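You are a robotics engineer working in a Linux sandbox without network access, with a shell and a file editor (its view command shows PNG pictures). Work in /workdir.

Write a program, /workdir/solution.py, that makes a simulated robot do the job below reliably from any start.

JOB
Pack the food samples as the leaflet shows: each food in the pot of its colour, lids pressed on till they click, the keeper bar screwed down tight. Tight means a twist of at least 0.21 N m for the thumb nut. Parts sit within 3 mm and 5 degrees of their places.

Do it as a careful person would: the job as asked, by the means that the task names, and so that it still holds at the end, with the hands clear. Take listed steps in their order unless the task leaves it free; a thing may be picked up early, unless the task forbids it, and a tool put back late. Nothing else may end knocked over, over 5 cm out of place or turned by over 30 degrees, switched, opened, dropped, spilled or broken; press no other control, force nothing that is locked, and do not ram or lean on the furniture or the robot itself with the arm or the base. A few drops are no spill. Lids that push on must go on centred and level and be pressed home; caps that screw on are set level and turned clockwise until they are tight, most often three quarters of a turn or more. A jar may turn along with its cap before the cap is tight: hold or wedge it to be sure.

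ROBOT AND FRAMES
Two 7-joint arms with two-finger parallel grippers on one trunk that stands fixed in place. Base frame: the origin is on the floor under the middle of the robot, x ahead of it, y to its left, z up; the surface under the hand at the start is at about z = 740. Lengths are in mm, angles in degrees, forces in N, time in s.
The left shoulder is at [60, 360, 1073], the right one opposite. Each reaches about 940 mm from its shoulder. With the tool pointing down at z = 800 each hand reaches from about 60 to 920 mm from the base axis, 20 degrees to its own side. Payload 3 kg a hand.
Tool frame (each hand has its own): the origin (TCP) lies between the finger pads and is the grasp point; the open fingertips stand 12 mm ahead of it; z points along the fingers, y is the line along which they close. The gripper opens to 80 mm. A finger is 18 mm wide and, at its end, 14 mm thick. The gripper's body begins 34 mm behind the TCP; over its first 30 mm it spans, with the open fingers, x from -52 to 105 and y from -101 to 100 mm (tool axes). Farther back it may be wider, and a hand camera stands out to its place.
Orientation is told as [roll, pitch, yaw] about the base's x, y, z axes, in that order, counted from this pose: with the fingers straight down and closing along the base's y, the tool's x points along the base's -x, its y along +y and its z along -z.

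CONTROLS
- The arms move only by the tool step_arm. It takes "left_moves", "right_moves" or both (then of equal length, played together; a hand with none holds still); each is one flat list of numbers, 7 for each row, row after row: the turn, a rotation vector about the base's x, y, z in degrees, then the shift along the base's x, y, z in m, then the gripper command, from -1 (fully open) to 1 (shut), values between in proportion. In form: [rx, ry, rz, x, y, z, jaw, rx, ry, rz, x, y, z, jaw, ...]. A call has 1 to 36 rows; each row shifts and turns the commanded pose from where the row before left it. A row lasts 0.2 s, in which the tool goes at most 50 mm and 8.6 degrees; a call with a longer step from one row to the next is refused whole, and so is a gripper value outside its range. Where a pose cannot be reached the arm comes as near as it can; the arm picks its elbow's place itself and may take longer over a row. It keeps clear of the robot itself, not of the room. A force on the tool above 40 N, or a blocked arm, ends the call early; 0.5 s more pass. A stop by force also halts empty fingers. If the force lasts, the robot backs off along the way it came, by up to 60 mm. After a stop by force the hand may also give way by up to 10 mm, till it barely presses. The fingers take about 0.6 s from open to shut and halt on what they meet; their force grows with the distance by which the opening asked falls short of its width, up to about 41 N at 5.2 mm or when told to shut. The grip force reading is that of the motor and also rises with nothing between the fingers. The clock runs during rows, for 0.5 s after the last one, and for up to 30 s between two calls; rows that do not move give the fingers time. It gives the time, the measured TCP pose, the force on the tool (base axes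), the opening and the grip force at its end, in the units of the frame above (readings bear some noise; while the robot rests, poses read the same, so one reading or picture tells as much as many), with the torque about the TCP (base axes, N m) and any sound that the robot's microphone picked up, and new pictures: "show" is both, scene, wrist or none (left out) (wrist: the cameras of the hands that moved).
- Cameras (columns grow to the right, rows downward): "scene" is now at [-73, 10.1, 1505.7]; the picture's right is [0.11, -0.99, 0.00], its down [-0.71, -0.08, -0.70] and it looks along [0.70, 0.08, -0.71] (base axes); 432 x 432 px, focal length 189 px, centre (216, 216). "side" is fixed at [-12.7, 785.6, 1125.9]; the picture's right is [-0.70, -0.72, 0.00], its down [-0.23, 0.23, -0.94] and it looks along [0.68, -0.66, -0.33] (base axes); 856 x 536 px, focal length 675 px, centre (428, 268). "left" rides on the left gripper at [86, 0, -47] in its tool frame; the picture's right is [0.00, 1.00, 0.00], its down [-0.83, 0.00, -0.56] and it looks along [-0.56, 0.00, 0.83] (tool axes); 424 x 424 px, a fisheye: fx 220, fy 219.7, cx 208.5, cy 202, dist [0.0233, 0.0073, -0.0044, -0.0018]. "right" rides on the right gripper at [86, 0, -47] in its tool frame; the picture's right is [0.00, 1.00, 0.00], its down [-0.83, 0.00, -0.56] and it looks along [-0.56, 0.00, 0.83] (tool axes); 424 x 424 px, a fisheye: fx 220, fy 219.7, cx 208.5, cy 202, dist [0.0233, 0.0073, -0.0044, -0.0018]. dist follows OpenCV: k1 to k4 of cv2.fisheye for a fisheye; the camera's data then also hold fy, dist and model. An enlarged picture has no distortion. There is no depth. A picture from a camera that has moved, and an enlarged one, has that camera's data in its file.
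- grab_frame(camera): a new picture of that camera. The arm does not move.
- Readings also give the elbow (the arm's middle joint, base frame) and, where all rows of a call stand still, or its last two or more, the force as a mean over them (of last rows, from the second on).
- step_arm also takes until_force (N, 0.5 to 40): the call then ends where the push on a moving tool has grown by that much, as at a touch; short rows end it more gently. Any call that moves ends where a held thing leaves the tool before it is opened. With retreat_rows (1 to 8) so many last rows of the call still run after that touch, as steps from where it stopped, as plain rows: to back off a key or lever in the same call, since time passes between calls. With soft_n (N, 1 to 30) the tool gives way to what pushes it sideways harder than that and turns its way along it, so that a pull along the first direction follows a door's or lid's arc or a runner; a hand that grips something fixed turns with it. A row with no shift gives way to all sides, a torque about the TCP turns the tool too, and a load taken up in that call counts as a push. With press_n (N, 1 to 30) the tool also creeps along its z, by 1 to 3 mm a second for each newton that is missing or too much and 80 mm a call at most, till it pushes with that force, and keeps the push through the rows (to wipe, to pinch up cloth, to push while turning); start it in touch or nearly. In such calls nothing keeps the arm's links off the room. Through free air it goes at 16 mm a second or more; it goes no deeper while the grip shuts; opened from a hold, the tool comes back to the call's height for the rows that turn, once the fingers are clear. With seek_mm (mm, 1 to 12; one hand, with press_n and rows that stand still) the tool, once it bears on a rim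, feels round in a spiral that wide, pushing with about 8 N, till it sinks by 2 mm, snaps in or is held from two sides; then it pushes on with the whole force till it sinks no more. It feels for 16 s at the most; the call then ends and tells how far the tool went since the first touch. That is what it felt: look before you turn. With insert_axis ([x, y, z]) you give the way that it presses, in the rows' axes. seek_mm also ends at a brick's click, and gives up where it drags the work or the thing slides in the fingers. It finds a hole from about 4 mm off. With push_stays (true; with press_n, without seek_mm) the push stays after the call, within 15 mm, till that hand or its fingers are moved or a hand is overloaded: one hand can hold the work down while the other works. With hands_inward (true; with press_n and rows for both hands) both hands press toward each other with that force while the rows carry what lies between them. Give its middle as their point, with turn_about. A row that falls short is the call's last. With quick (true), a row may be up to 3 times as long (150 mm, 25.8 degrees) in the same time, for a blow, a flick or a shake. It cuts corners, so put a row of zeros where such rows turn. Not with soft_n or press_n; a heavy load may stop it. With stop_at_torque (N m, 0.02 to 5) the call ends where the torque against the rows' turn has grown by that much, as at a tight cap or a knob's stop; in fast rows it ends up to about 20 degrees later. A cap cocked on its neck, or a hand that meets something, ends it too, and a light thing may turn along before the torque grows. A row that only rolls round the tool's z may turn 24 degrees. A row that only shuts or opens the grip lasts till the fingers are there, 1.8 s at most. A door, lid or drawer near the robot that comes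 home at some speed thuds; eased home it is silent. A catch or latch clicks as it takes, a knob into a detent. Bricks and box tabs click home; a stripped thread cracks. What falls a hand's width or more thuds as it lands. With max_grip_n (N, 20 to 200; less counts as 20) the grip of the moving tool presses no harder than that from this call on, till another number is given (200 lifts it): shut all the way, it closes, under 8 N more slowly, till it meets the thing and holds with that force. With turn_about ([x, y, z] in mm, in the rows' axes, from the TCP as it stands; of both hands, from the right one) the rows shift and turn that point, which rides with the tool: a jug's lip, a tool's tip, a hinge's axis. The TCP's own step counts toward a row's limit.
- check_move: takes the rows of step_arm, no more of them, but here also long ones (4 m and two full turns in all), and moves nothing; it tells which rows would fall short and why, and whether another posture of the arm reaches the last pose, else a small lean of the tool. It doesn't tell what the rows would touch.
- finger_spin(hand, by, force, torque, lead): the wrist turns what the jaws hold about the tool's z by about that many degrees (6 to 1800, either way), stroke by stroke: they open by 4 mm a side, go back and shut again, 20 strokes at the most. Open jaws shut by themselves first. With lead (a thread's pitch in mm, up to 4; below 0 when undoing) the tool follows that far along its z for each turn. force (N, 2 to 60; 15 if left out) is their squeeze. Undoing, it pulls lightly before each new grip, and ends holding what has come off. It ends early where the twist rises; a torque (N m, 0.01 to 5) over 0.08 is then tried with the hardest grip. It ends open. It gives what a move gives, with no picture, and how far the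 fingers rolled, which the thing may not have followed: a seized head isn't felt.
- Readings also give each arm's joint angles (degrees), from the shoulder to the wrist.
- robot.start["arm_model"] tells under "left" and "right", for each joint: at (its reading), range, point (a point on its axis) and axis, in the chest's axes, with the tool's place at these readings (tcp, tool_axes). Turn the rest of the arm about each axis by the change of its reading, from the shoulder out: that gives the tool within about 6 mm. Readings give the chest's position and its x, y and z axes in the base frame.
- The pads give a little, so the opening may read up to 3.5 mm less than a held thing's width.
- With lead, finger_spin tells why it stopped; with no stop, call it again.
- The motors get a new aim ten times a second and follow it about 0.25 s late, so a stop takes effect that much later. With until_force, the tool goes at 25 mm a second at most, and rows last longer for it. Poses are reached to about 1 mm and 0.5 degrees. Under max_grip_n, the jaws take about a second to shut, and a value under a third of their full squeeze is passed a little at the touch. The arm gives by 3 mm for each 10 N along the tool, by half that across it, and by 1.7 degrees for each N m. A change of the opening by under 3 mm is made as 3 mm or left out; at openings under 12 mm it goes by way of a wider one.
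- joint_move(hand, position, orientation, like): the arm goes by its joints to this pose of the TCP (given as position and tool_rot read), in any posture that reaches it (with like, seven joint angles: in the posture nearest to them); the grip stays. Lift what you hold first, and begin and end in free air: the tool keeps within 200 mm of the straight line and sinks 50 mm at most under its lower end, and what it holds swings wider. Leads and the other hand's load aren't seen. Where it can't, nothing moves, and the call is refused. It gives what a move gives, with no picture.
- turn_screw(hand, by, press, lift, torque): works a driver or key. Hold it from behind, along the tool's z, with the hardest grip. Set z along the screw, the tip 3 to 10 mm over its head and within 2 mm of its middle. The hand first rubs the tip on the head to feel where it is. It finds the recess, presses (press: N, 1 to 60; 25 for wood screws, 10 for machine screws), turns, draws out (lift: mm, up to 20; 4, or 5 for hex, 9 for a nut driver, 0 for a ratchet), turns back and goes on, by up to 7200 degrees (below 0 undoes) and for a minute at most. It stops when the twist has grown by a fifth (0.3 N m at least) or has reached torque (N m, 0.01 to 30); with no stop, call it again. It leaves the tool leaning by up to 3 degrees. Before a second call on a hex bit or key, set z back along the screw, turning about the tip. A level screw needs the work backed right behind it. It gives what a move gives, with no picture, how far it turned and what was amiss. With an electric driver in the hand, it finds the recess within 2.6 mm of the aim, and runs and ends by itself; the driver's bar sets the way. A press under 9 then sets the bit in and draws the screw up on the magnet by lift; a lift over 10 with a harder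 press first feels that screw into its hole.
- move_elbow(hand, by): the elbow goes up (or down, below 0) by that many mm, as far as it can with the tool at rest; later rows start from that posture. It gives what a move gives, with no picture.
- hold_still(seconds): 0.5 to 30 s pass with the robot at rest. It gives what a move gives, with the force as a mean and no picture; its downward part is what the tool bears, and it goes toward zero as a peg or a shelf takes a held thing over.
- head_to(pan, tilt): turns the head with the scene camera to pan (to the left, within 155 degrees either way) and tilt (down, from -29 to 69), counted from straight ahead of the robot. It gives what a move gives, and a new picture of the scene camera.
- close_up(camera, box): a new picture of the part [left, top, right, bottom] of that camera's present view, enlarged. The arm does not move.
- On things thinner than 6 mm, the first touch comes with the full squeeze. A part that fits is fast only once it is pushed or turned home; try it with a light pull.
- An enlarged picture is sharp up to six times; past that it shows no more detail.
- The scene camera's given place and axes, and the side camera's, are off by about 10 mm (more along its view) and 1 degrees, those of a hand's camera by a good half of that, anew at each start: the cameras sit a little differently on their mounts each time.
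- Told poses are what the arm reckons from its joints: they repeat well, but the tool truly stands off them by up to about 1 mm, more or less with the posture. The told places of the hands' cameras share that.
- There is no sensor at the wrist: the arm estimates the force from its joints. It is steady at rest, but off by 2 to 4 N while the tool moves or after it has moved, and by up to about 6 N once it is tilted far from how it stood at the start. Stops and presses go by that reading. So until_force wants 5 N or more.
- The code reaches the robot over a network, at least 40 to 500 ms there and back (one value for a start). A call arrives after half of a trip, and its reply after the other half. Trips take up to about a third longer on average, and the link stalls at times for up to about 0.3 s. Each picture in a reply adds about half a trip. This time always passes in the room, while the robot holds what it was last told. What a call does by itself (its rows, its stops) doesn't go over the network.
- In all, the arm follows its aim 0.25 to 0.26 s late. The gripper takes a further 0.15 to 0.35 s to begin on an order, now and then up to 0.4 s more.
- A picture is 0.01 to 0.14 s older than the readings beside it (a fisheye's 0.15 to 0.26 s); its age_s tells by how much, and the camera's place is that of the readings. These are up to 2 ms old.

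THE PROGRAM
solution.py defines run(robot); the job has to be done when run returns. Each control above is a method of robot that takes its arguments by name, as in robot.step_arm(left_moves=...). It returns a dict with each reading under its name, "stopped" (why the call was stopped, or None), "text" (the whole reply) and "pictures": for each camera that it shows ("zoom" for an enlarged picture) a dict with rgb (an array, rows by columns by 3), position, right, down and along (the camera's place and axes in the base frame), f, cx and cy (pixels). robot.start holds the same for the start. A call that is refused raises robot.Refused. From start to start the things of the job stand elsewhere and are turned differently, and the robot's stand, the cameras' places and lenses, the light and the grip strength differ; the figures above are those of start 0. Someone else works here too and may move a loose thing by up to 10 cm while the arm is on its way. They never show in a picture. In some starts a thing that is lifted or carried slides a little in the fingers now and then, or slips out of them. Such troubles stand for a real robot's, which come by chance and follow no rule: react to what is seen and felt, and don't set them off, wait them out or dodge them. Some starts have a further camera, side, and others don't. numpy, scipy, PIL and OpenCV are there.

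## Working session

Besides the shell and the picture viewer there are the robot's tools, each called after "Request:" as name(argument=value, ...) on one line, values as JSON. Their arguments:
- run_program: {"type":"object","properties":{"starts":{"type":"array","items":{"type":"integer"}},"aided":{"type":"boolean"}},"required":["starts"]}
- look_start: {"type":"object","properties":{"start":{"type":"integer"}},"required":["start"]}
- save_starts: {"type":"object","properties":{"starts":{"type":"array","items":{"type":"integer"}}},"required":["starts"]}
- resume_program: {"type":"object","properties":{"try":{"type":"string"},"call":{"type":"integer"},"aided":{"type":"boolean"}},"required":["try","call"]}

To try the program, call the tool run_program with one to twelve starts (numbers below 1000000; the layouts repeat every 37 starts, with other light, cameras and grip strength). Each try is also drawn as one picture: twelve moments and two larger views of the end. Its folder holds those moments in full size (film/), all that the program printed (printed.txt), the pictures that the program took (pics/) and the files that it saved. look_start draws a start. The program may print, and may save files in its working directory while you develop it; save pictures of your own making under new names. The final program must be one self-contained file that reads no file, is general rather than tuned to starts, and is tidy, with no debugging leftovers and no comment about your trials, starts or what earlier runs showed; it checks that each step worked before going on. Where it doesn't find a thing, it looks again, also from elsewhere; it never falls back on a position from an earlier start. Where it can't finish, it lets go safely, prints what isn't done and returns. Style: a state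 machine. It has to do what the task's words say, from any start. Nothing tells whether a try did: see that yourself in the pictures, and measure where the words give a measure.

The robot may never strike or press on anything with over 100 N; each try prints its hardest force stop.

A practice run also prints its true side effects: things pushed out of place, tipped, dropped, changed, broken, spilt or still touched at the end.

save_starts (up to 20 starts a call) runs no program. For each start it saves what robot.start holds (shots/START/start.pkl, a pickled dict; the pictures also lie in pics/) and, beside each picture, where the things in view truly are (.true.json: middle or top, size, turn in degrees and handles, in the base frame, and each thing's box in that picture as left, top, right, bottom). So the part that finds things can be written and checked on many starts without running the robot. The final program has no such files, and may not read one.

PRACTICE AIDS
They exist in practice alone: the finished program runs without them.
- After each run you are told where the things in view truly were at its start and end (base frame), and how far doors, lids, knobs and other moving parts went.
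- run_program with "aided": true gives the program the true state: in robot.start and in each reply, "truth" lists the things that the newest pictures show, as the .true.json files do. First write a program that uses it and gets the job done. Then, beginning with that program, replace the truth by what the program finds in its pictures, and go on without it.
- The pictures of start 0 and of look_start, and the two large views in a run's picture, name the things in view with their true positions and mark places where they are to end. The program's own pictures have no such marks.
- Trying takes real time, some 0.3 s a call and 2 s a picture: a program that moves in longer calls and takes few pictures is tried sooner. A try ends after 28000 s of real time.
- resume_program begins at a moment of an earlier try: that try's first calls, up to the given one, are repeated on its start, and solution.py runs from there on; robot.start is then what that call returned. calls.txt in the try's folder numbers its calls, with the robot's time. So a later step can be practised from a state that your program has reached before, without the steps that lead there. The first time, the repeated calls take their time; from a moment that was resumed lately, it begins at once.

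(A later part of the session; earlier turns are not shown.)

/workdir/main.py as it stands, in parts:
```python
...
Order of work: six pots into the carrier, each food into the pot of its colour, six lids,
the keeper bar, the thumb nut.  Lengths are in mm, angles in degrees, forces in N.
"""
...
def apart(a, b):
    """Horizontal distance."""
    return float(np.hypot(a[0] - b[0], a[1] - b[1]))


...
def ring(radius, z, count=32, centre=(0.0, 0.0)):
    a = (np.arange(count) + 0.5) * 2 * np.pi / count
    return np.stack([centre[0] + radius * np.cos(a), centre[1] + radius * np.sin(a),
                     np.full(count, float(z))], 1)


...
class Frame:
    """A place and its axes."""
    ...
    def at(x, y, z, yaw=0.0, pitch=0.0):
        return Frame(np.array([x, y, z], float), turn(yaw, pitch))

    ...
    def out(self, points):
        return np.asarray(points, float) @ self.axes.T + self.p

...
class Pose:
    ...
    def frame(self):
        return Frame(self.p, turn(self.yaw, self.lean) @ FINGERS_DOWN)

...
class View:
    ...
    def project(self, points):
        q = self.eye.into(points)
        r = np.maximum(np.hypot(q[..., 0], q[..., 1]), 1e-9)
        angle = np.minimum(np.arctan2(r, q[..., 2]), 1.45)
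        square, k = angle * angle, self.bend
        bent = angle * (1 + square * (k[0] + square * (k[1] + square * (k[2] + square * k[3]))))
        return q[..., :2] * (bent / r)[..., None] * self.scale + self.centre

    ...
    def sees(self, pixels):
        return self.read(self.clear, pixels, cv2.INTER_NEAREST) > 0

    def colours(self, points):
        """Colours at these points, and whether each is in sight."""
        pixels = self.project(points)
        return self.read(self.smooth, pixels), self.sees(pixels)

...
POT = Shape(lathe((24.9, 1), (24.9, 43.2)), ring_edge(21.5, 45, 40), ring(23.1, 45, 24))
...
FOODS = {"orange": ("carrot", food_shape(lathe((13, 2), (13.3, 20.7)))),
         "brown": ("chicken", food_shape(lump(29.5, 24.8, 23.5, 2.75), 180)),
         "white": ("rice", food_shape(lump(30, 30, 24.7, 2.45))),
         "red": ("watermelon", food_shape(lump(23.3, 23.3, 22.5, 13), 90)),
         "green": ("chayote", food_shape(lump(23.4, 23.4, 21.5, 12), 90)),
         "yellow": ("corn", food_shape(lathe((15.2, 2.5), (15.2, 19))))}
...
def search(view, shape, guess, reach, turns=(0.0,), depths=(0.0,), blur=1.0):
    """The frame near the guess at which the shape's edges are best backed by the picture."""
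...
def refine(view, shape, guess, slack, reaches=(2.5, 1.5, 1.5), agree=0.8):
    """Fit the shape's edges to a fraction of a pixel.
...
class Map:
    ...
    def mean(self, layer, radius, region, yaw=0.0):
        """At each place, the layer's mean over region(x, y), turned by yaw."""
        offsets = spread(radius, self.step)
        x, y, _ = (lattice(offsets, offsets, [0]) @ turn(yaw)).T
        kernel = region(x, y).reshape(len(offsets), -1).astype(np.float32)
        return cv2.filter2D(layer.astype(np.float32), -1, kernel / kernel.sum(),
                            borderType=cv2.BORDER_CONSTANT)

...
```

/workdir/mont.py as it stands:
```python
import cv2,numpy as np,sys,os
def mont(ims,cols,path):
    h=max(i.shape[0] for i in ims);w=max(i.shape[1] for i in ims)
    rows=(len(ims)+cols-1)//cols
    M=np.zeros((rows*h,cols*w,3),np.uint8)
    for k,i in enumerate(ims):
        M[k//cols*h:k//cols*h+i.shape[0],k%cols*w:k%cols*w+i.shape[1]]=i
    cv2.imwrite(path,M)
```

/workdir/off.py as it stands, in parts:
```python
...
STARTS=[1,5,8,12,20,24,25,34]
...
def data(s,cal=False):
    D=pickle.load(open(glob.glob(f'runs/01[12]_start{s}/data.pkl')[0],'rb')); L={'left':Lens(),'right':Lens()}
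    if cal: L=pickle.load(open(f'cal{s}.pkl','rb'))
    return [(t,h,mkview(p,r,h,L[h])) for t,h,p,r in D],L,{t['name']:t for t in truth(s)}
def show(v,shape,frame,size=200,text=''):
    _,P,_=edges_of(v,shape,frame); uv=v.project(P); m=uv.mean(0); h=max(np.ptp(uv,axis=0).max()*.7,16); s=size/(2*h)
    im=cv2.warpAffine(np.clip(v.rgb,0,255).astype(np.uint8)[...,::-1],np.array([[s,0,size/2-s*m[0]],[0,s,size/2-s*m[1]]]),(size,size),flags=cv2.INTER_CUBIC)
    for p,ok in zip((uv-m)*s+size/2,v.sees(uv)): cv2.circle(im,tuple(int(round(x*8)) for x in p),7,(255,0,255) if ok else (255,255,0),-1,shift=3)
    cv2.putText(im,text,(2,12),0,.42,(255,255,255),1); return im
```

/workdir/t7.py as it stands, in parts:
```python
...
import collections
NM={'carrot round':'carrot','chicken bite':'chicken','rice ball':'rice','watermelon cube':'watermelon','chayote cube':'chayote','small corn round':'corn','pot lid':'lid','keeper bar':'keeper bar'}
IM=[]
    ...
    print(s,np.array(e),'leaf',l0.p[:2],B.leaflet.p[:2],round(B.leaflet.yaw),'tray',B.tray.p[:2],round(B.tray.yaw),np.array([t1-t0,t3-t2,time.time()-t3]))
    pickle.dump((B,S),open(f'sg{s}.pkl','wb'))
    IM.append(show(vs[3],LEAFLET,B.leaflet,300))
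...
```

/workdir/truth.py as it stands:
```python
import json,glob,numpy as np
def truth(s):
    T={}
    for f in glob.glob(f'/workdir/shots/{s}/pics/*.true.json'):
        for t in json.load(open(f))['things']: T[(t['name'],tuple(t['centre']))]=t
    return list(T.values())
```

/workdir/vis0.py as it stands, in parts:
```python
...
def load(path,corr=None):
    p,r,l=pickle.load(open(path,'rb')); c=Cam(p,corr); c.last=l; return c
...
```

View /workdir/v.png

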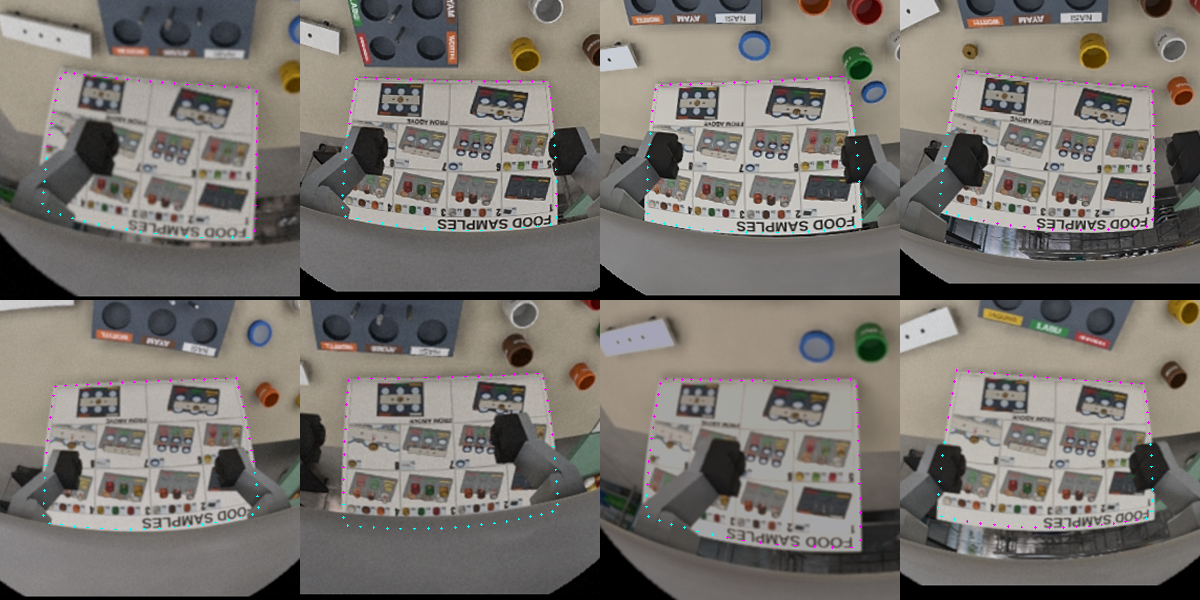

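```bash
cd /workdir && cat > t8.py <<'E'
from off import *
NM={'carrot round':'carrot','chicken bite':'chicken','rice ball':'rice','watermelon cube':'watermelon','chayote cube':'chayote','small corn round':'corn','pot lid':'lid','keeper bar':'keeper bar'}
for s in STARTS:
    B,S=pickle.load(open(f'sg{s}.pkl','rb')); T={NM.get(t['name'],t['name'].replace('sample ','')):t for t in truth(s)}
    cl=[]
    for x in sorted(sum(S,[]),key=lambda x:-x.score):
        for c in cl:
            if c[0].part.name==x.part.name and apart(c[0].frame.p,x.frame.p)<14: c.append(x); break
        else: cl.append([x])
    good=[];bad=[]
    for c in cl:
        n=c[0].part.name; sc=[x.score for x in c]; txt=f'{n[:7]}:{max(sc):.2f}/{sum(sc):.1f}'
        if n in('lid','thumb nut'): good.append(txt+(str(c[0].frame.p[:2].round()) if n!='lid' else ''))
        elif apart(T[n]['centre'],c[0].frame.p)<10:
            if max(sc)<.7: good.append(txt)
            T[n]['ok']=1
        else:
            near=min(T,key=lambda k:apart(T[k]['centre'],c[0].frame.p)); d=apart(T[near]['centre'],c[0].frame.p)
            bad.append(txt+'@'+(near[:7] if d<25 else str(c[0].frame.p[:2].round())))
    print(s,'MISS',[n for n,t in T.items() if 'ok' not in t and n not in('lid','carrier')],*good,'\n    BAD',*bad)
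E
python t8.py
```

```text
1 MISS ['white pot'] thumb n:1.00/3.6[548.  -2.] lid:1.00/2.9 lid:1.00/3.3 lid:1.00/3.2 lid:1.00/3.9 lid:0.94/1.8 lid:0.74/0.7 green p:0.62/1.8 brown p:0.53/1.8 orange :0.51/0.9 
    BAD chicken:0.66/1.3@[598. 218.] corn:0.64/2.4@[547.  -4.] waterme:0.64/3.4@red pot rice:0.63/0.6@[493. 264.] corn:0.62/1.6@[950. 295.] chicken:0.61/1.7@brown p carrot:0.61/1.2@orange  corn:0.61/1.1@yellow  chicken:0.59/1.3@brown p corn:0.59/1.5@[940. 258.] waterme:0.57/1.4@red pot waterme:0.57/1.1@[647.  -9.] chicken:0.57/0.6@[935. 455.] rice:0.55/0.6@[367. 298.] chicken:0.55/1.1@[594. 167.] carrot:0.54/0.9@chicken chicken:0.54/0.9@[565. 174.] chayote:0.54/2.2@green p waterme:0.52/0.5@[654.   5.] waterme:0.50/1.0@[647.  31.] waterme:0.50/2.1@red pot chicken:0.50/0.5@orange  rice:0.50/0.5@[ 926. -160.] chayote:0.50/1.5@[690. 538.] rice:0.50/0.9@[510. 738.] chayote:0.50/0.9@green p rice:0.48/0.5@[471.  63.] rice:0.47/0.9@[493. 615.] chicken:0.47/0.5@brown p rice:0.47/0.5@[491. 646.] chicken:0.46/0.5@[600. 197.] chayote:0.46/0.9@[694. 517.] rice:0.45/0.9@[492.  -7.] rice:0.45/0.4@[ 360. -157.] chayote:0.45/1.3@[715. 493.] rice:0.44/0.4@[488. 297.] waterme:0.43/0.8@red pot rice:0.43/0.4@[ 359. -210.] keeper :0.42/0.4@[ 828. -162.] rice:0.41/0.4@[492. -56.] waterme:0.41/0.8@red pot rice:0.41/0.4@[421.  40.] rice:0.40/0.4@white p chayote:0.38/0.7@green p chicken:0.37/0.7@orange  white p:0.37/0.4@[ 670. -265.] rice:0.36/0.4@[238. 297.] rice:0.35/0.4@[253. 223.] white p:0.34/0.3@[480. -43.] rice:0.33/0.3@[ 491. -268.] chicken:0.33/0.6@red pot rice:0.32/0.3@[232.  -3.] white p:0.32/0.3@[ 366. -249.] rice:0.32/0.3@[930.  41.] rice:0.32/0.3@[ 804. -236.] rice:0.31/0.3@[ 230. -326.] rice:0.31/0.3@[ 392. -662.] yellow :0.31/0.3@[881. 302.] brown p:0.31/0.3@brown p rice:0.31/0.3@[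 680. -546.] rice:0.30/0.3@[491. 681.] yellow :0.30/0.3@[880. 263.]
5 MISS [] lid:1.00/4.0 thumb n:1.00/4.1[527.  93.] lid:1.00/4.0 lid:1.00/3.9 lid:1.00/2.9 lid:1.00/3.9 lid:1.00/2.0 orange :0.68/1.2 white p:0.52/0.5 thumb n:0.44/0.4[ 550. -205.] 
    BAD corn:0.88/3.6@[525.  97.] chayote:0.68/1.3@[892. 519.] chayote:0.66/1.3@green p chayote:0.62/0.6@[842. 491.] chicken:0.62/0.6@brown p carrot:0.62/1.6@orange  carrot:0.60/0.9@chicken chicken:0.59/1.1@brown p waterme:0.59/3.9@red pot corn:0.57/1.6@[849. 212.] waterme:0.57/1.1@[672. 254.] rice:0.56/0.6@white p waterme:0.55/1.0@[674. 270.] chayote:0.55/0.6@[894. 501.] corn:0.55/0.6@yellow  carrot:0.55/1.2@orange  waterme:0.54/1.1@[670. 285.] corn:0.54/0.9@[853. 244.] chayote:0.54/0.5@green p chicken:0.52/1.0@[828. 422.] chicken:0.52/0.5@[844. 387.] waterme:0.52/3.3@red pot waterme:0.50/0.9@red pot carrot:0.50/0.5@orange  rice:0.48/0.5@[ 545. -544.] chicken:0.48/0.5@orange  chicken:0.48/1.0@[835. 371.] waterme:0.48/0.9@[669. 237.] chicken:0.48/1.2@red pot keeper :0.47/0.5@[ 784. -182.] rice:0.47/0.8@[323. 133.] waterme:0.46/0.5@red pot chicken:0.45/0.4@[843. 411.] corn:0.43/0.4@yellow  corn:0.43/0.4@yellow  rice:0.43/0.4@[358.  51.] red pot:0.42/0.4@red pot rice:0.41/0.4@[ 369. -665.] rice:0.39/0.4@[461. 738.] rice:0.38/0.4@[ 700. -545.] rice:0.38/0.4@[348. -53.] rice:0.38/0.4@[352. 298.] rice:0.38/0.4@[ 815. -142.] rice:0.38/0.4@[349. 322.] rice:0.36/0.4@[223. 294.] rice:0.36/0.4@[ 797. -136.] chicken:0.35/0.3@red pot white p:0.35/0.3@[384.  45.] rice:0.34/0.3@[ 236. -320.] rice:0.34/0.3@[259. 486.] keeper :0.34/0.3@[339. 127.] rice:0.33/0.3@[222.  -6.] rice:0.33/0.3@[509. 738.] white p:0.32/0.3@[ 724. -298.] white p:0.32/0.3@keeper  white p:0.32/0.3@[ 588. -268.] brown p:0.31/0.3@orange  brown p:0.31/0.3@red pot chicken:0.30/0.6@orange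  white p:0.30/0.3@[335. 365.]
8 MISS ['rice'] lid:1.00/2.9 thumb n:1.00/3.2[499. -72.] lid:1.00/4.9 lid:1.00/4.0 lid:1.00/4.0 lid:1.00/4.0 lid:0.97/1.9 orange :0.65/2.1 white p:0.56/0.6 
    BAD corn:0.80/2.8@[502. -68.] carrot:0.71/2.8@orange  chicken:0.70/1.1@orange  chicken:0.68/0.7@orange  waterme:0.68/4.0@red pot chayote:0.64/1.3@[868. 302.] corn:0.64/1.1@yellow  chicken:0.64/2.0@[535. 153.] chicken:0.62/0.6@[749. 195.] chicken:0.61/0.6@[728. 235.] chayote:0.61/1.1@green p chayote:0.61/1.1@[860. 317.] chayote:0.61/0.6@[870. 279.] corn:0.59/2.1@yellow  chayote:0.59/1.1@[861. 267.] chicken:0.58/0.6@brown p chicken:0.55/0.6@[717. 164.] chicken:0.55/2.0@brown p corn:0.54/0.5@[532.  53.] chicken:0.54/0.5@orange  waterme:0.54/0.5@[731. 260.] chicken:0.54/0.5@[561. 161.] carrot:0.52/0.5@orange  corn:0.52/1.0@yellow  rice:0.52/0.5@[387.  56.] carrot:0.50/0.5@orange  chicken:0.50/1.0@[552. 201.] chicken:0.50/0.5@[557. 178.] corn:0.50/0.9@yellow  rice:0.48/0.5@[348. 298.] waterme:0.48/0.9@red pot waterme:0.48/0.9@[747. 270.] chayote:0.48/1.0@green p chicken:0.47/0.9@orange  waterme:0.46/2.1@red pot white p:0.41/0.4@[ 819. -181.] rice:0.39/0.4@[ 323. -213.] chicken:0.39/1.1@red pot rice:0.38/0.4@[348. -67.] rice:0.38/0.4@[350. 107.] brown p:0.36/0.7@orange  rice:0.36/0.4@[462. 640.] white p:0.34/0.3@[ 399. -269.] rice:0.34/0.3@[ 350. -157.] white p:0.33/0.3@[ 339. -168.] carrot:0.33/0.3@chicken rice:0.32/0.3@[639. 900.] white p:0.32/0.3@[ 609. -186.] rice:0.32/0.3@[220. 301.] white p:0.31/0.3@[ 542. -185.] white p:0.31/0.3@rice keeper :0.31/0.3@[336.  85.] keeper :0.31/0.3@[557. 651.] white p:0.31/0.3@[ 621. -316.]
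12 MISS [] thumb n:1.00/2.0[837. -74.] lid:1.00/4.0 lid:1.00/4.0 lid:1.00/4.0 lid:1.00/3.5 lid:1.00/2.7 lid:1.00/2.0 orange :0.65/1.2 white p:0.56/1.1 
    BAD waterme:0.77/3.5@red pot waterme:0.71/3.3@red pot chayote:0.68/2.3@green p chayote:0.64/1.2@[652. 417.] carrot:0.62/2.9@orange  chicken:0.62/0.6@[979. 381.] chayote:0.62/2.7@green p corn:0.62/1.2@[834. -73.] corn:0.62/1.8@[851. 130.] chicken:0.61/0.6@[970. 343.] keeper :0.60/0.6@[ 736. -182.] waterme:0.59/1.2@[751. 382.] chayote:0.59/1.0@[636. 465.] chayote:0.57/1.1@[620. 465.] chicken:0.57/1.0@brown p corn:0.55/1.5@yellow  waterme:0.55/0.6@[735. 390.] corn:0.54/0.5@[856. 160.] chicken:0.52/0.5@[751. 240.] chayote:0.52/0.5@green p waterme:0.52/1.3@[754. 361.] chicken:0.51/1.3@orange  chicken:0.50/0.5@brown p chicken:0.50/1.0@[735. 230.] chayote:0.50/0.9@[656. 434.] chicken:0.48/0.5@[763. 280.] chicken:0.48/0.5@[754. 266.] waterme:0.48/1.0@[771. 351.] chayote:0.47/0.5@green p carrot:0.46/0.5@orange  rice:0.45/0.4@[359. 293.] corn:0.45/0.4@yellow  white p:0.44/0.4@[ 576. -560.] chicken:0.42/0.4@red pot carrot:0.41/0.7@chicken rice:0.41/0.4@[ 369. -646.] chicken:0.41/0.4@brown p rice:0.41/0.4@[390.  76.] rice:0.41/0.4@[376. 268.] white p:0.39/0.4@chicken rice:0.39/0.4@[ 586. -545.] chicken:0.39/0.8@[742. 283.] rice:0.39/0.4@[919. 175.] brown p:0.38/0.4@orange  white p:0.36/0.4@[ 564. -234.] white p:0.36/0.4@[ 572. -176.] rice:0.36/0.4@[358. 169.] white p:0.35/0.4@[ 760. -275.] chicken:0.35/0.3@brown p red pot:0.34/0.3@red pot rice:0.34/0.3@[ 527. -548.] rice:0.34/0.3@[464. 739.] rice:0.33/0.3@[256. 226.] white p:0.33/0.3@[944. 274.] white p:0.32/0.3@rice rice:0.32/0.3@[ 736. -124.] rice:0.32/0.3@[428. 116.] rice:0.31/0.3@[523. 740.] white p:0.31/0.3@[ 749. -302.] white p:0.30/0.3@[ 406. -245.]
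20 MISS [] lid:1.00/2.0 lid:1.00/4.0 lid:1.00/2.2 lid:1.00/3.1 lid:1.00/2.0 lid:1.00/2.6 thumb n:0.89/1.7[379. 232.] yellow :0.68/0.7 red pot:0.67/1.3 green p:0.62/0.6 brown p:0.57/1.1 orange :0.53/0.9 white p:0.39/0.4 rice:0.35/0.3 
    BAD corn:0.68/1.2@[376. 231.] carrot:0.64/2.2@orange  rice:0.64/0.6@[959. -96.] waterme:0.62/1.5@red pot chicken:0.59/1.2@[677. 590.] chicken:0.56/1.0@brown p corn:0.55/0.9@[897. 617.] chayote:0.55/0.9@[455. 707.] white p:0.54/0.5@[ 326. -281.] waterme:0.54/1.3@red pot waterme:0.54/1.0@[433. 501.] chayote:0.54/1.1@green p chayote:0.54/0.5@[438. 714.] rice:0.52/0.5@[337. -60.] rice:0.52/0.5@[326.  56.] rice:0.50/0.5@[ 351. -656.] corn:0.50/1.0@yellow  waterme:0.50/0.9@red pot rice:0.49/0.9@white p rice:0.48/0.5@[321. 162.] waterme:0.46/0.5@[452. 506.] rice:0.43/0.4@[ 325. -276.] rice:0.43/0.4@[928. 401.] white p:0.43/0.4@[952. -79.] chicken:0.41/0.4@red pot rice:0.41/0.4@[613.   3.] chicken:0.41/0.4@orange  chicken:0.41/0.8@brown p rice:0.38/0.4@[556. 837.] white p:0.38/0.4@[ 595. -164.] white p:0.36/0.4@[330.  70.] chicken:0.36/0.4@brown p rice:0.36/0.4@[631.   1.] rice:0.36/0.4@[ 333. -230.] rice:0.36/0.4@[321. 391.] rice:0.36/0.4@[317. 306.] chicken:0.35/0.3@[865. 459.] rice:0.34/0.3@[218. -11.] rice:0.34/0.3@[ 519. -445.] rice:0.34/0.3@[259. 482.] rice:0.34/0.3@[322. 428.] keeper :0.34/0.3@[324. 450.] keeper :0.33/0.3@[617. -17.] keeper :0.33/0.3@[326. 296.] rice:0.32/0.3@[ 591. -192.] rice:0.32/0.3@[327.  98.] chicken:0.32/0.3@orange  rice:0.32/0.3@[326. 349.] white p:0.32/0.3@[900. 369.] white p:0.32/0.3@[ 327. -122.] white p:0.32/0.3@[327. 154.] white p:0.31/0.3@[ 517. -156.] rice:0.31/0.3@white p chicken:0.31/0.3@orange  rice:0.31/0.3@[336.  45.] white p:0.31/0.3@carrot rice:0.30/0.3@[235. 212.] white p:0.30/0.3@[490. -19.]
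24 MISS ['white pot'] lid:1.00/3.8 lid:1.00/4.0 lid:1.00/3.7 lid:1.00/4.7 lid:1.00/3.8 lid:1.00/2.9 thumb n:0.97/3.4[646. -85.] orange :0.46/0.5 
    BAD corn:0.70/2.4@yellow  waterme:0.66/2.2@red pot rice:0.63/0.6@[ 564. -544.] corn:0.62/0.6@yellow  chicken:0.62/0.6@[876. 319.] corn:0.61/2.3@[645. -86.] carrot:0.59/0.6@orange  carrot:0.59/1.1@orange  corn:0.57/1.6@[575. 481.] waterme:0.57/1.1@red pot chicken:0.56/0.6@yellow  chicken:0.55/1.1@[875. 339.] chicken:0.55/0.6@[863. 354.] chicken:0.55/0.6@[953. 516.] corn:0.54/0.5@[608. 473.] chayote:0.54/0.5@green p chayote:0.54/0.9@green p corn:0.54/1.1@[605. 451.] chicken:0.52/0.5@brown p rice:0.52/1.0@[491. 225.] chicken:0.50/1.0@[866. 304.] chayote:0.50/0.5@green p waterme:0.50/1.4@[762. 452.] rice:0.49/0.5@[491. -51.] rice:0.49/1.0@[491.  -9.] chayote:0.48/0.5@green p chicken:0.48/0.5@red pot chicken:0.46/0.5@brown p waterme:0.45/1.3@[727. 497.] carrot:0.43/0.4@chicken corn:0.43/0.4@yellow  white p:0.42/0.4@[357.  81.] rice:0.42/0.4@[ 903. -154.] rice:0.39/0.4@[ 922. -113.] rice:0.39/0.4@[511. 739.] rice:0.39/0.4@[ 243. -314.] rice:0.39/0.4@[492. 581.] rice:0.38/0.4@[362. -61.] rice:0.38/0.4@[328. 173.] rice:0.38/0.4@[492. 301.] chayote:0.38/0.4@green p rice:0.36/0.4@[364. 305.] waterme:0.36/0.7@red pot rice:0.36/0.4@[362. 403.] rice:0.35/0.4@[240. 220.] keeper :0.35/0.3@chicken rice:0.35/0.3@[492. 614.] rice:0.34/0.3@[ 340. -279.] rice:0.34/0.3@[229. 305.] waterme:0.34/0.7@red pot rice:0.33/0.3@[ 375. -649.] rice:0.32/0.3@[491. 654.] white p:0.32/0.3@[ 650. -170.] white p:0.32/0.3@[403.  59.] rice:0.31/0.3@[ 488. -309.] yellow :0.30/0.3@[583. 413.] white p:0.30/0.3@[ 652. -258.] white p:0.30/0.3@[ 647. -134.]
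25 MISS ['white pot', 'rice'] lid:1.00/3.5 thumb n:1.00/3.4[595. 224.] lid:1.00/3.4 lid:1.00/2.5 lid:1.00/2.5 lid:0.98/1.9 lid:0.78/1.4 red pot:0.68/2.6 orange :0.59/1.9 
    BAD corn:0.80/3.1@[593. 224.] chicken:0.71/0.7@brown p carrot:0.62/1.7@orange  chicken:0.61/0.6@[763. 313.] waterme:0.61/0.6@[623. 409.] chayote:0.59/1.5@green p chayote:0.59/2.2@[834. 140.] chicken:0.59/0.6@[684. 546.] waterme:0.57/1.1@[598. 442.] chayote:0.57/1.5@green p waterme:0.57/0.6@[619. 393.] waterme:0.57/3.1@red pot rice:0.56/0.6@[ 576. -592.] rice:0.55/0.6@[ 250. -306.] waterme:0.55/1.1@[584. 442.] waterme:0.55/2.4@red pot chicken:0.55/1.1@[687. 529.] chicken:0.55/0.9@brown p chicken:0.54/0.5@[728. 363.] chayote:0.54/1.1@[840. 175.] chayote:0.52/0.5@green p waterme:0.52/1.0@red pot rice:0.51/0.5@[391.  40.] rice:0.50/0.5@[ 661. -593.] corn:0.50/1.4@yellow  chayote:0.48/0.5@green p waterme:0.46/1.3@[620. 445.] corn:0.46/2.2@yellow  carrot:0.45/0.4@orange  corn:0.45/0.9@yellow  chicken:0.41/0.4@orange  carrot:0.40/0.7@chicken rice:0.39/0.4@[ 252. -530.] chicken:0.39/0.4@brown p brown p:0.36/0.7@orange  rice:0.36/0.4@[ 699. -594.] keeper :0.36/0.4@[ 336. -227.] rice:0.35/0.3@[383. 123.] white p:0.35/0.3@[ 791. -197.] white p:0.35/0.3@[ 352. -253.] green p:0.33/0.3@[784. 174.] chicken:0.33/0.6@red pot rice:0.33/0.3@[217. -70.] keeper :0.33/0.3@[ 336. -121.] rice:0.32/0.3@[ 554. -596.] rice:0.32/0.3@[ 526. -595.] carrot:0.31/0.3@[754. 335.] white p:0.31/0.3@[336. 164.] carrot:0.30/0.3@orange  keeper :0.30/0.3@[339. 336.] rice:0.30/0.3@[384. 108.]
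34 MISS [] lid:1.00/2.9 lid:1.00/4.0 lid:1.00/1.9 lid:1.00/2.0 lid:1.00/3.7 lid:0.98/1.8 thumb n:0.94/2.8[483. 120.] red pot:0.66/1.3 green p:0.65/1.0 brown p:0.64/1.2 white p:0.50/0.9 orange :0.43/0.4 
    BAD corn:0.86/2.3@[483. 120.] corn:0.62/2.7@yellow  corn:0.62/1.1@[729. 392.] chicken:0.59/0.6@[876. 461.] carrot:0.59/0.6@orange  carrot:0.59/0.6@orange  chicken:0.57/1.1@[869. 418.] chicken:0.55/0.6@[877. 638.] waterme:0.55/1.5@red pot chicken:0.55/1.1@brown p chicken:0.54/0.5@brown p chicken:0.52/0.5@[864. 469.] waterme:0.52/1.0@[608. 707.] waterme:0.52/0.5@red pot rice:0.50/0.5@white p corn:0.50/1.3@[698. 432.] chicken:0.50/0.5@[868. 439.] waterme:0.50/0.5@[591. 707.] waterme:0.48/1.4@[628. 690.] chayote:0.48/1.4@green p corn:0.46/0.5@yellow  rice:0.45/0.4@[414. 838.] white p:0.43/0.4@[338.  73.] waterme:0.43/0.4@[625. 712.] rice:0.42/0.4@[ 509. -449.] corn:0.41/0.4@yellow  rice:0.39/0.4@[346. -51.] rice:0.39/0.4@[ 328. -185.] rice:0.39/0.4@[330. 163.] rice:0.39/0.4@[347. 297.] rice:0.39/0.4@[328. 429.] chayote:0.39/0.8@green p rice:0.39/0.4@[324. 114.] carrot:0.38/0.7@chicken rice:0.38/0.4@white p rice:0.38/0.4@[ 363. -659.] chayote:0.38/0.4@green p chayote:0.38/0.4@green p keeper :0.37/0.4@[735. -54.] white p:0.37/0.4@[ 351. -626.] rice:0.35/0.4@[576. 838.] white p:0.35/0.4@[ 337. -129.] white p:0.35/0.4@[340. 155.] yellow :0.35/0.4@[651. 408.] rice:0.35/0.3@[385.  55.] white p:0.34/0.3@[338. 368.] white p:0.34/0.3@[339. 435.] chicken:0.34/0.6@red pot white p:0.34/0.3@[951. 370.] rice:0.33/0.3@[ 858. -448.] chicken:0.32/0.3@red pot rice:0.32/0.3@[329. 352.] white p:0.32/0.3@[ 335. -202.] white p:0.32/0.3@[ 768. -196.] chicken:0.31/0.3@brown p white p:0.31/0.3@rice chicken:0.30/0.3@red pot rice:0.30/0.3@[566. 826.] rice:0.30/0.3@[276. 487.] white p:0.30/0.3@keeper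  white p:0.30/0.3@[714. -36.]
```

```bash
cd /workdir && cat > t9.py <<'E'
from off import *
IM=[]
for n,sh,z in (('white sample pot',POT,740),('rice ball',FOODS['white'][1],744),('orange sample pot',POT,740)):
  for k in range(2 if n[0]!='o' else 1):
    for s in STARTS:
        V,L,T=data(s,True); g=Frame.at(*T[n]['centre'][:2],z)
        vs=sorted([v for t,h,v in V if t=='survey' and v.sees(v.project(g.out(sh.hull))).mean()>.9],key=lambda v:np.linalg.norm(v.eye.p-g.p)); v=vs[min(k,len(vs)-1)]
        f=refine(v,sh,search(v,sh,g,6),[5,5,0,0,0,0])
        a=show(v,sh,f.frame,150,'%.2f'%f.support)
        IM.append(a)
mont(IM,8,'v.png')
E
python t9.py
```

```text
(no output)
```

View /workdir/v.png

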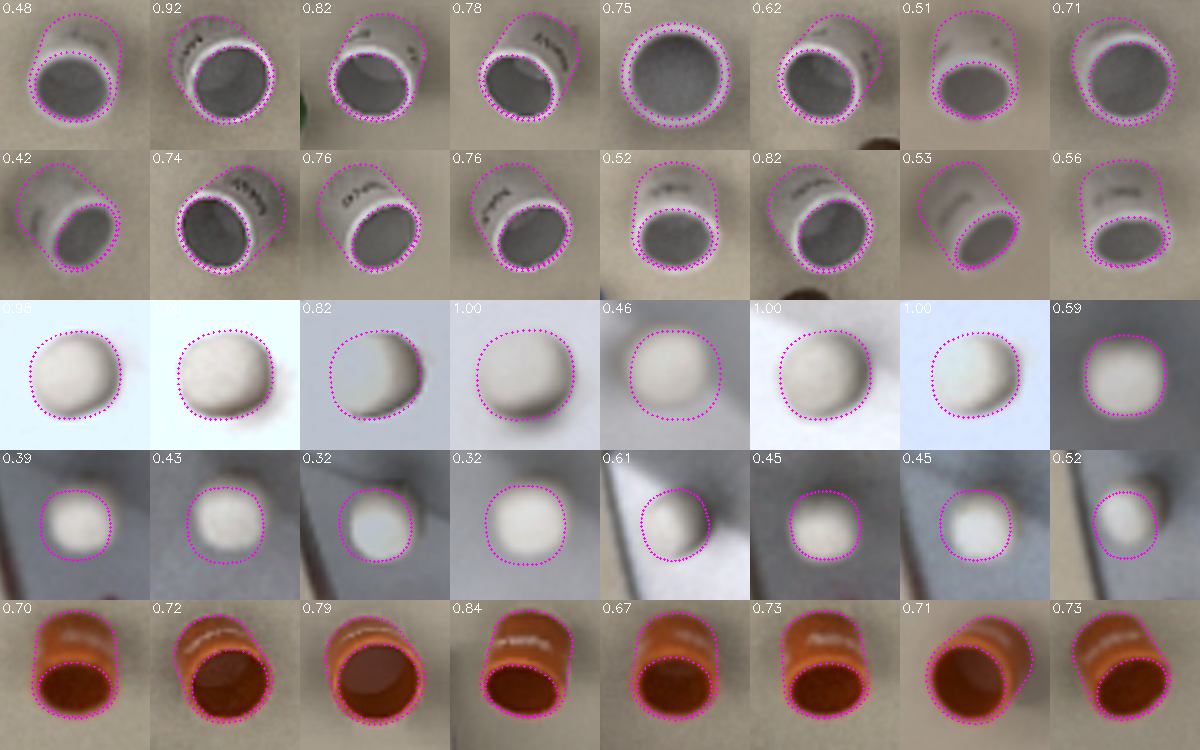

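```bash
cd /workdir && cat > t10.py <<'E'
from off import *
import collections
S=collections.defaultdict(list); Rr=collections.defaultdict(list)
def hsv(c): h=cv2.cvtColor(np.float32(c).reshape(-1,1,3),cv2.COLOR_RGB2HSV)[:,0]; h[:,0]=(h[:,0]+40)%360-40; return h
for s in STARTS:
    V,L,T=data(s,True)
    for t,h,v in V:
        for n,tt in T.items():
            if 'sample pot' not in n: continue
            g=Frame.at(*tt['centre'][:2],740)
            if v.sees(v.project(g.out(POT.hull))).mean()<.9 or np.linalg.norm(g.p-v.eye.p)>520: continue
            f=refine(v,POT,search(v,POT,g,4),[3,3,0,0,0,0])
            c=hsv(v.colours(f.frame.out(np.vstack([ring(7,45,6),ring(15,45,14)])))[0]); r=hsv(v.colours(f.frame.out(POT.skin))[0])
            S[n].append(c); Rr[n].append([np.median(r[:,2])/np.median(c[:,2]),np.median(c[:,2]),np.median(r[:,2])])
for n,a in S.items():
    a=np.vstack(a); print(n[:6],*[np.percentile(a[:,k],[1,10,50,90,99]).round(2 if k==1 else 0) for k in range(3)],*np.percentile(Rr[n],[0,50,100],axis=0).T.round(1))
E
python t10.py
```

```text
red sa [-5. -1.  2.  4.  8.] [0.39 0.6  0.92 0.97 0.99] [36. 48. 63. 79. 91.] [1.4 2.1 3.5] [43.  61.9 84.3] [108.3 135.1 165.4]
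brown  [ 9. 18. 23. 25. 29.] [0.14 0.44 0.73 0.83 0.93] [14. 23. 33. 50. 71.] [1.8 3.1 4.7] [23.7 31.  55.1] [ 72.8  96.8 126.1]
white  [-15.  10.  27.  37.  52.] [0.02 0.03 0.05 0.07 0.09] [ 67.  75.  88. 105. 126.] [1.3 1.9 2.3] [ 74.4  88.1 114.9] [128.5 161.8 203.7]
yellow [34. 38. 41. 42. 42.] [0.5  0.78 0.99 1.   1.  ] [ 50.  69.  85. 104. 120.] [1.4 1.9 2.8] [ 57.3  83.7 112.8] [141.3 159.7 185. ]
orange [15. 18. 20. 21. 22.] [0.59 0.77 0.95 0.98 1.  ] [ 62.  70.  84. 108. 122.] [1.4 1.9 2.2] [ 66.6  81.1 111. ] [135.5 150.8 171.1]
green  [104. 118. 129. 132. 136.] [0.26 0.45 0.79 0.89 0.94] [32. 37. 47. 63. 83.] [1.7 2.4 2.9] [35.7 45.2 74. ] [ 88.7 109.5 127.4]
```

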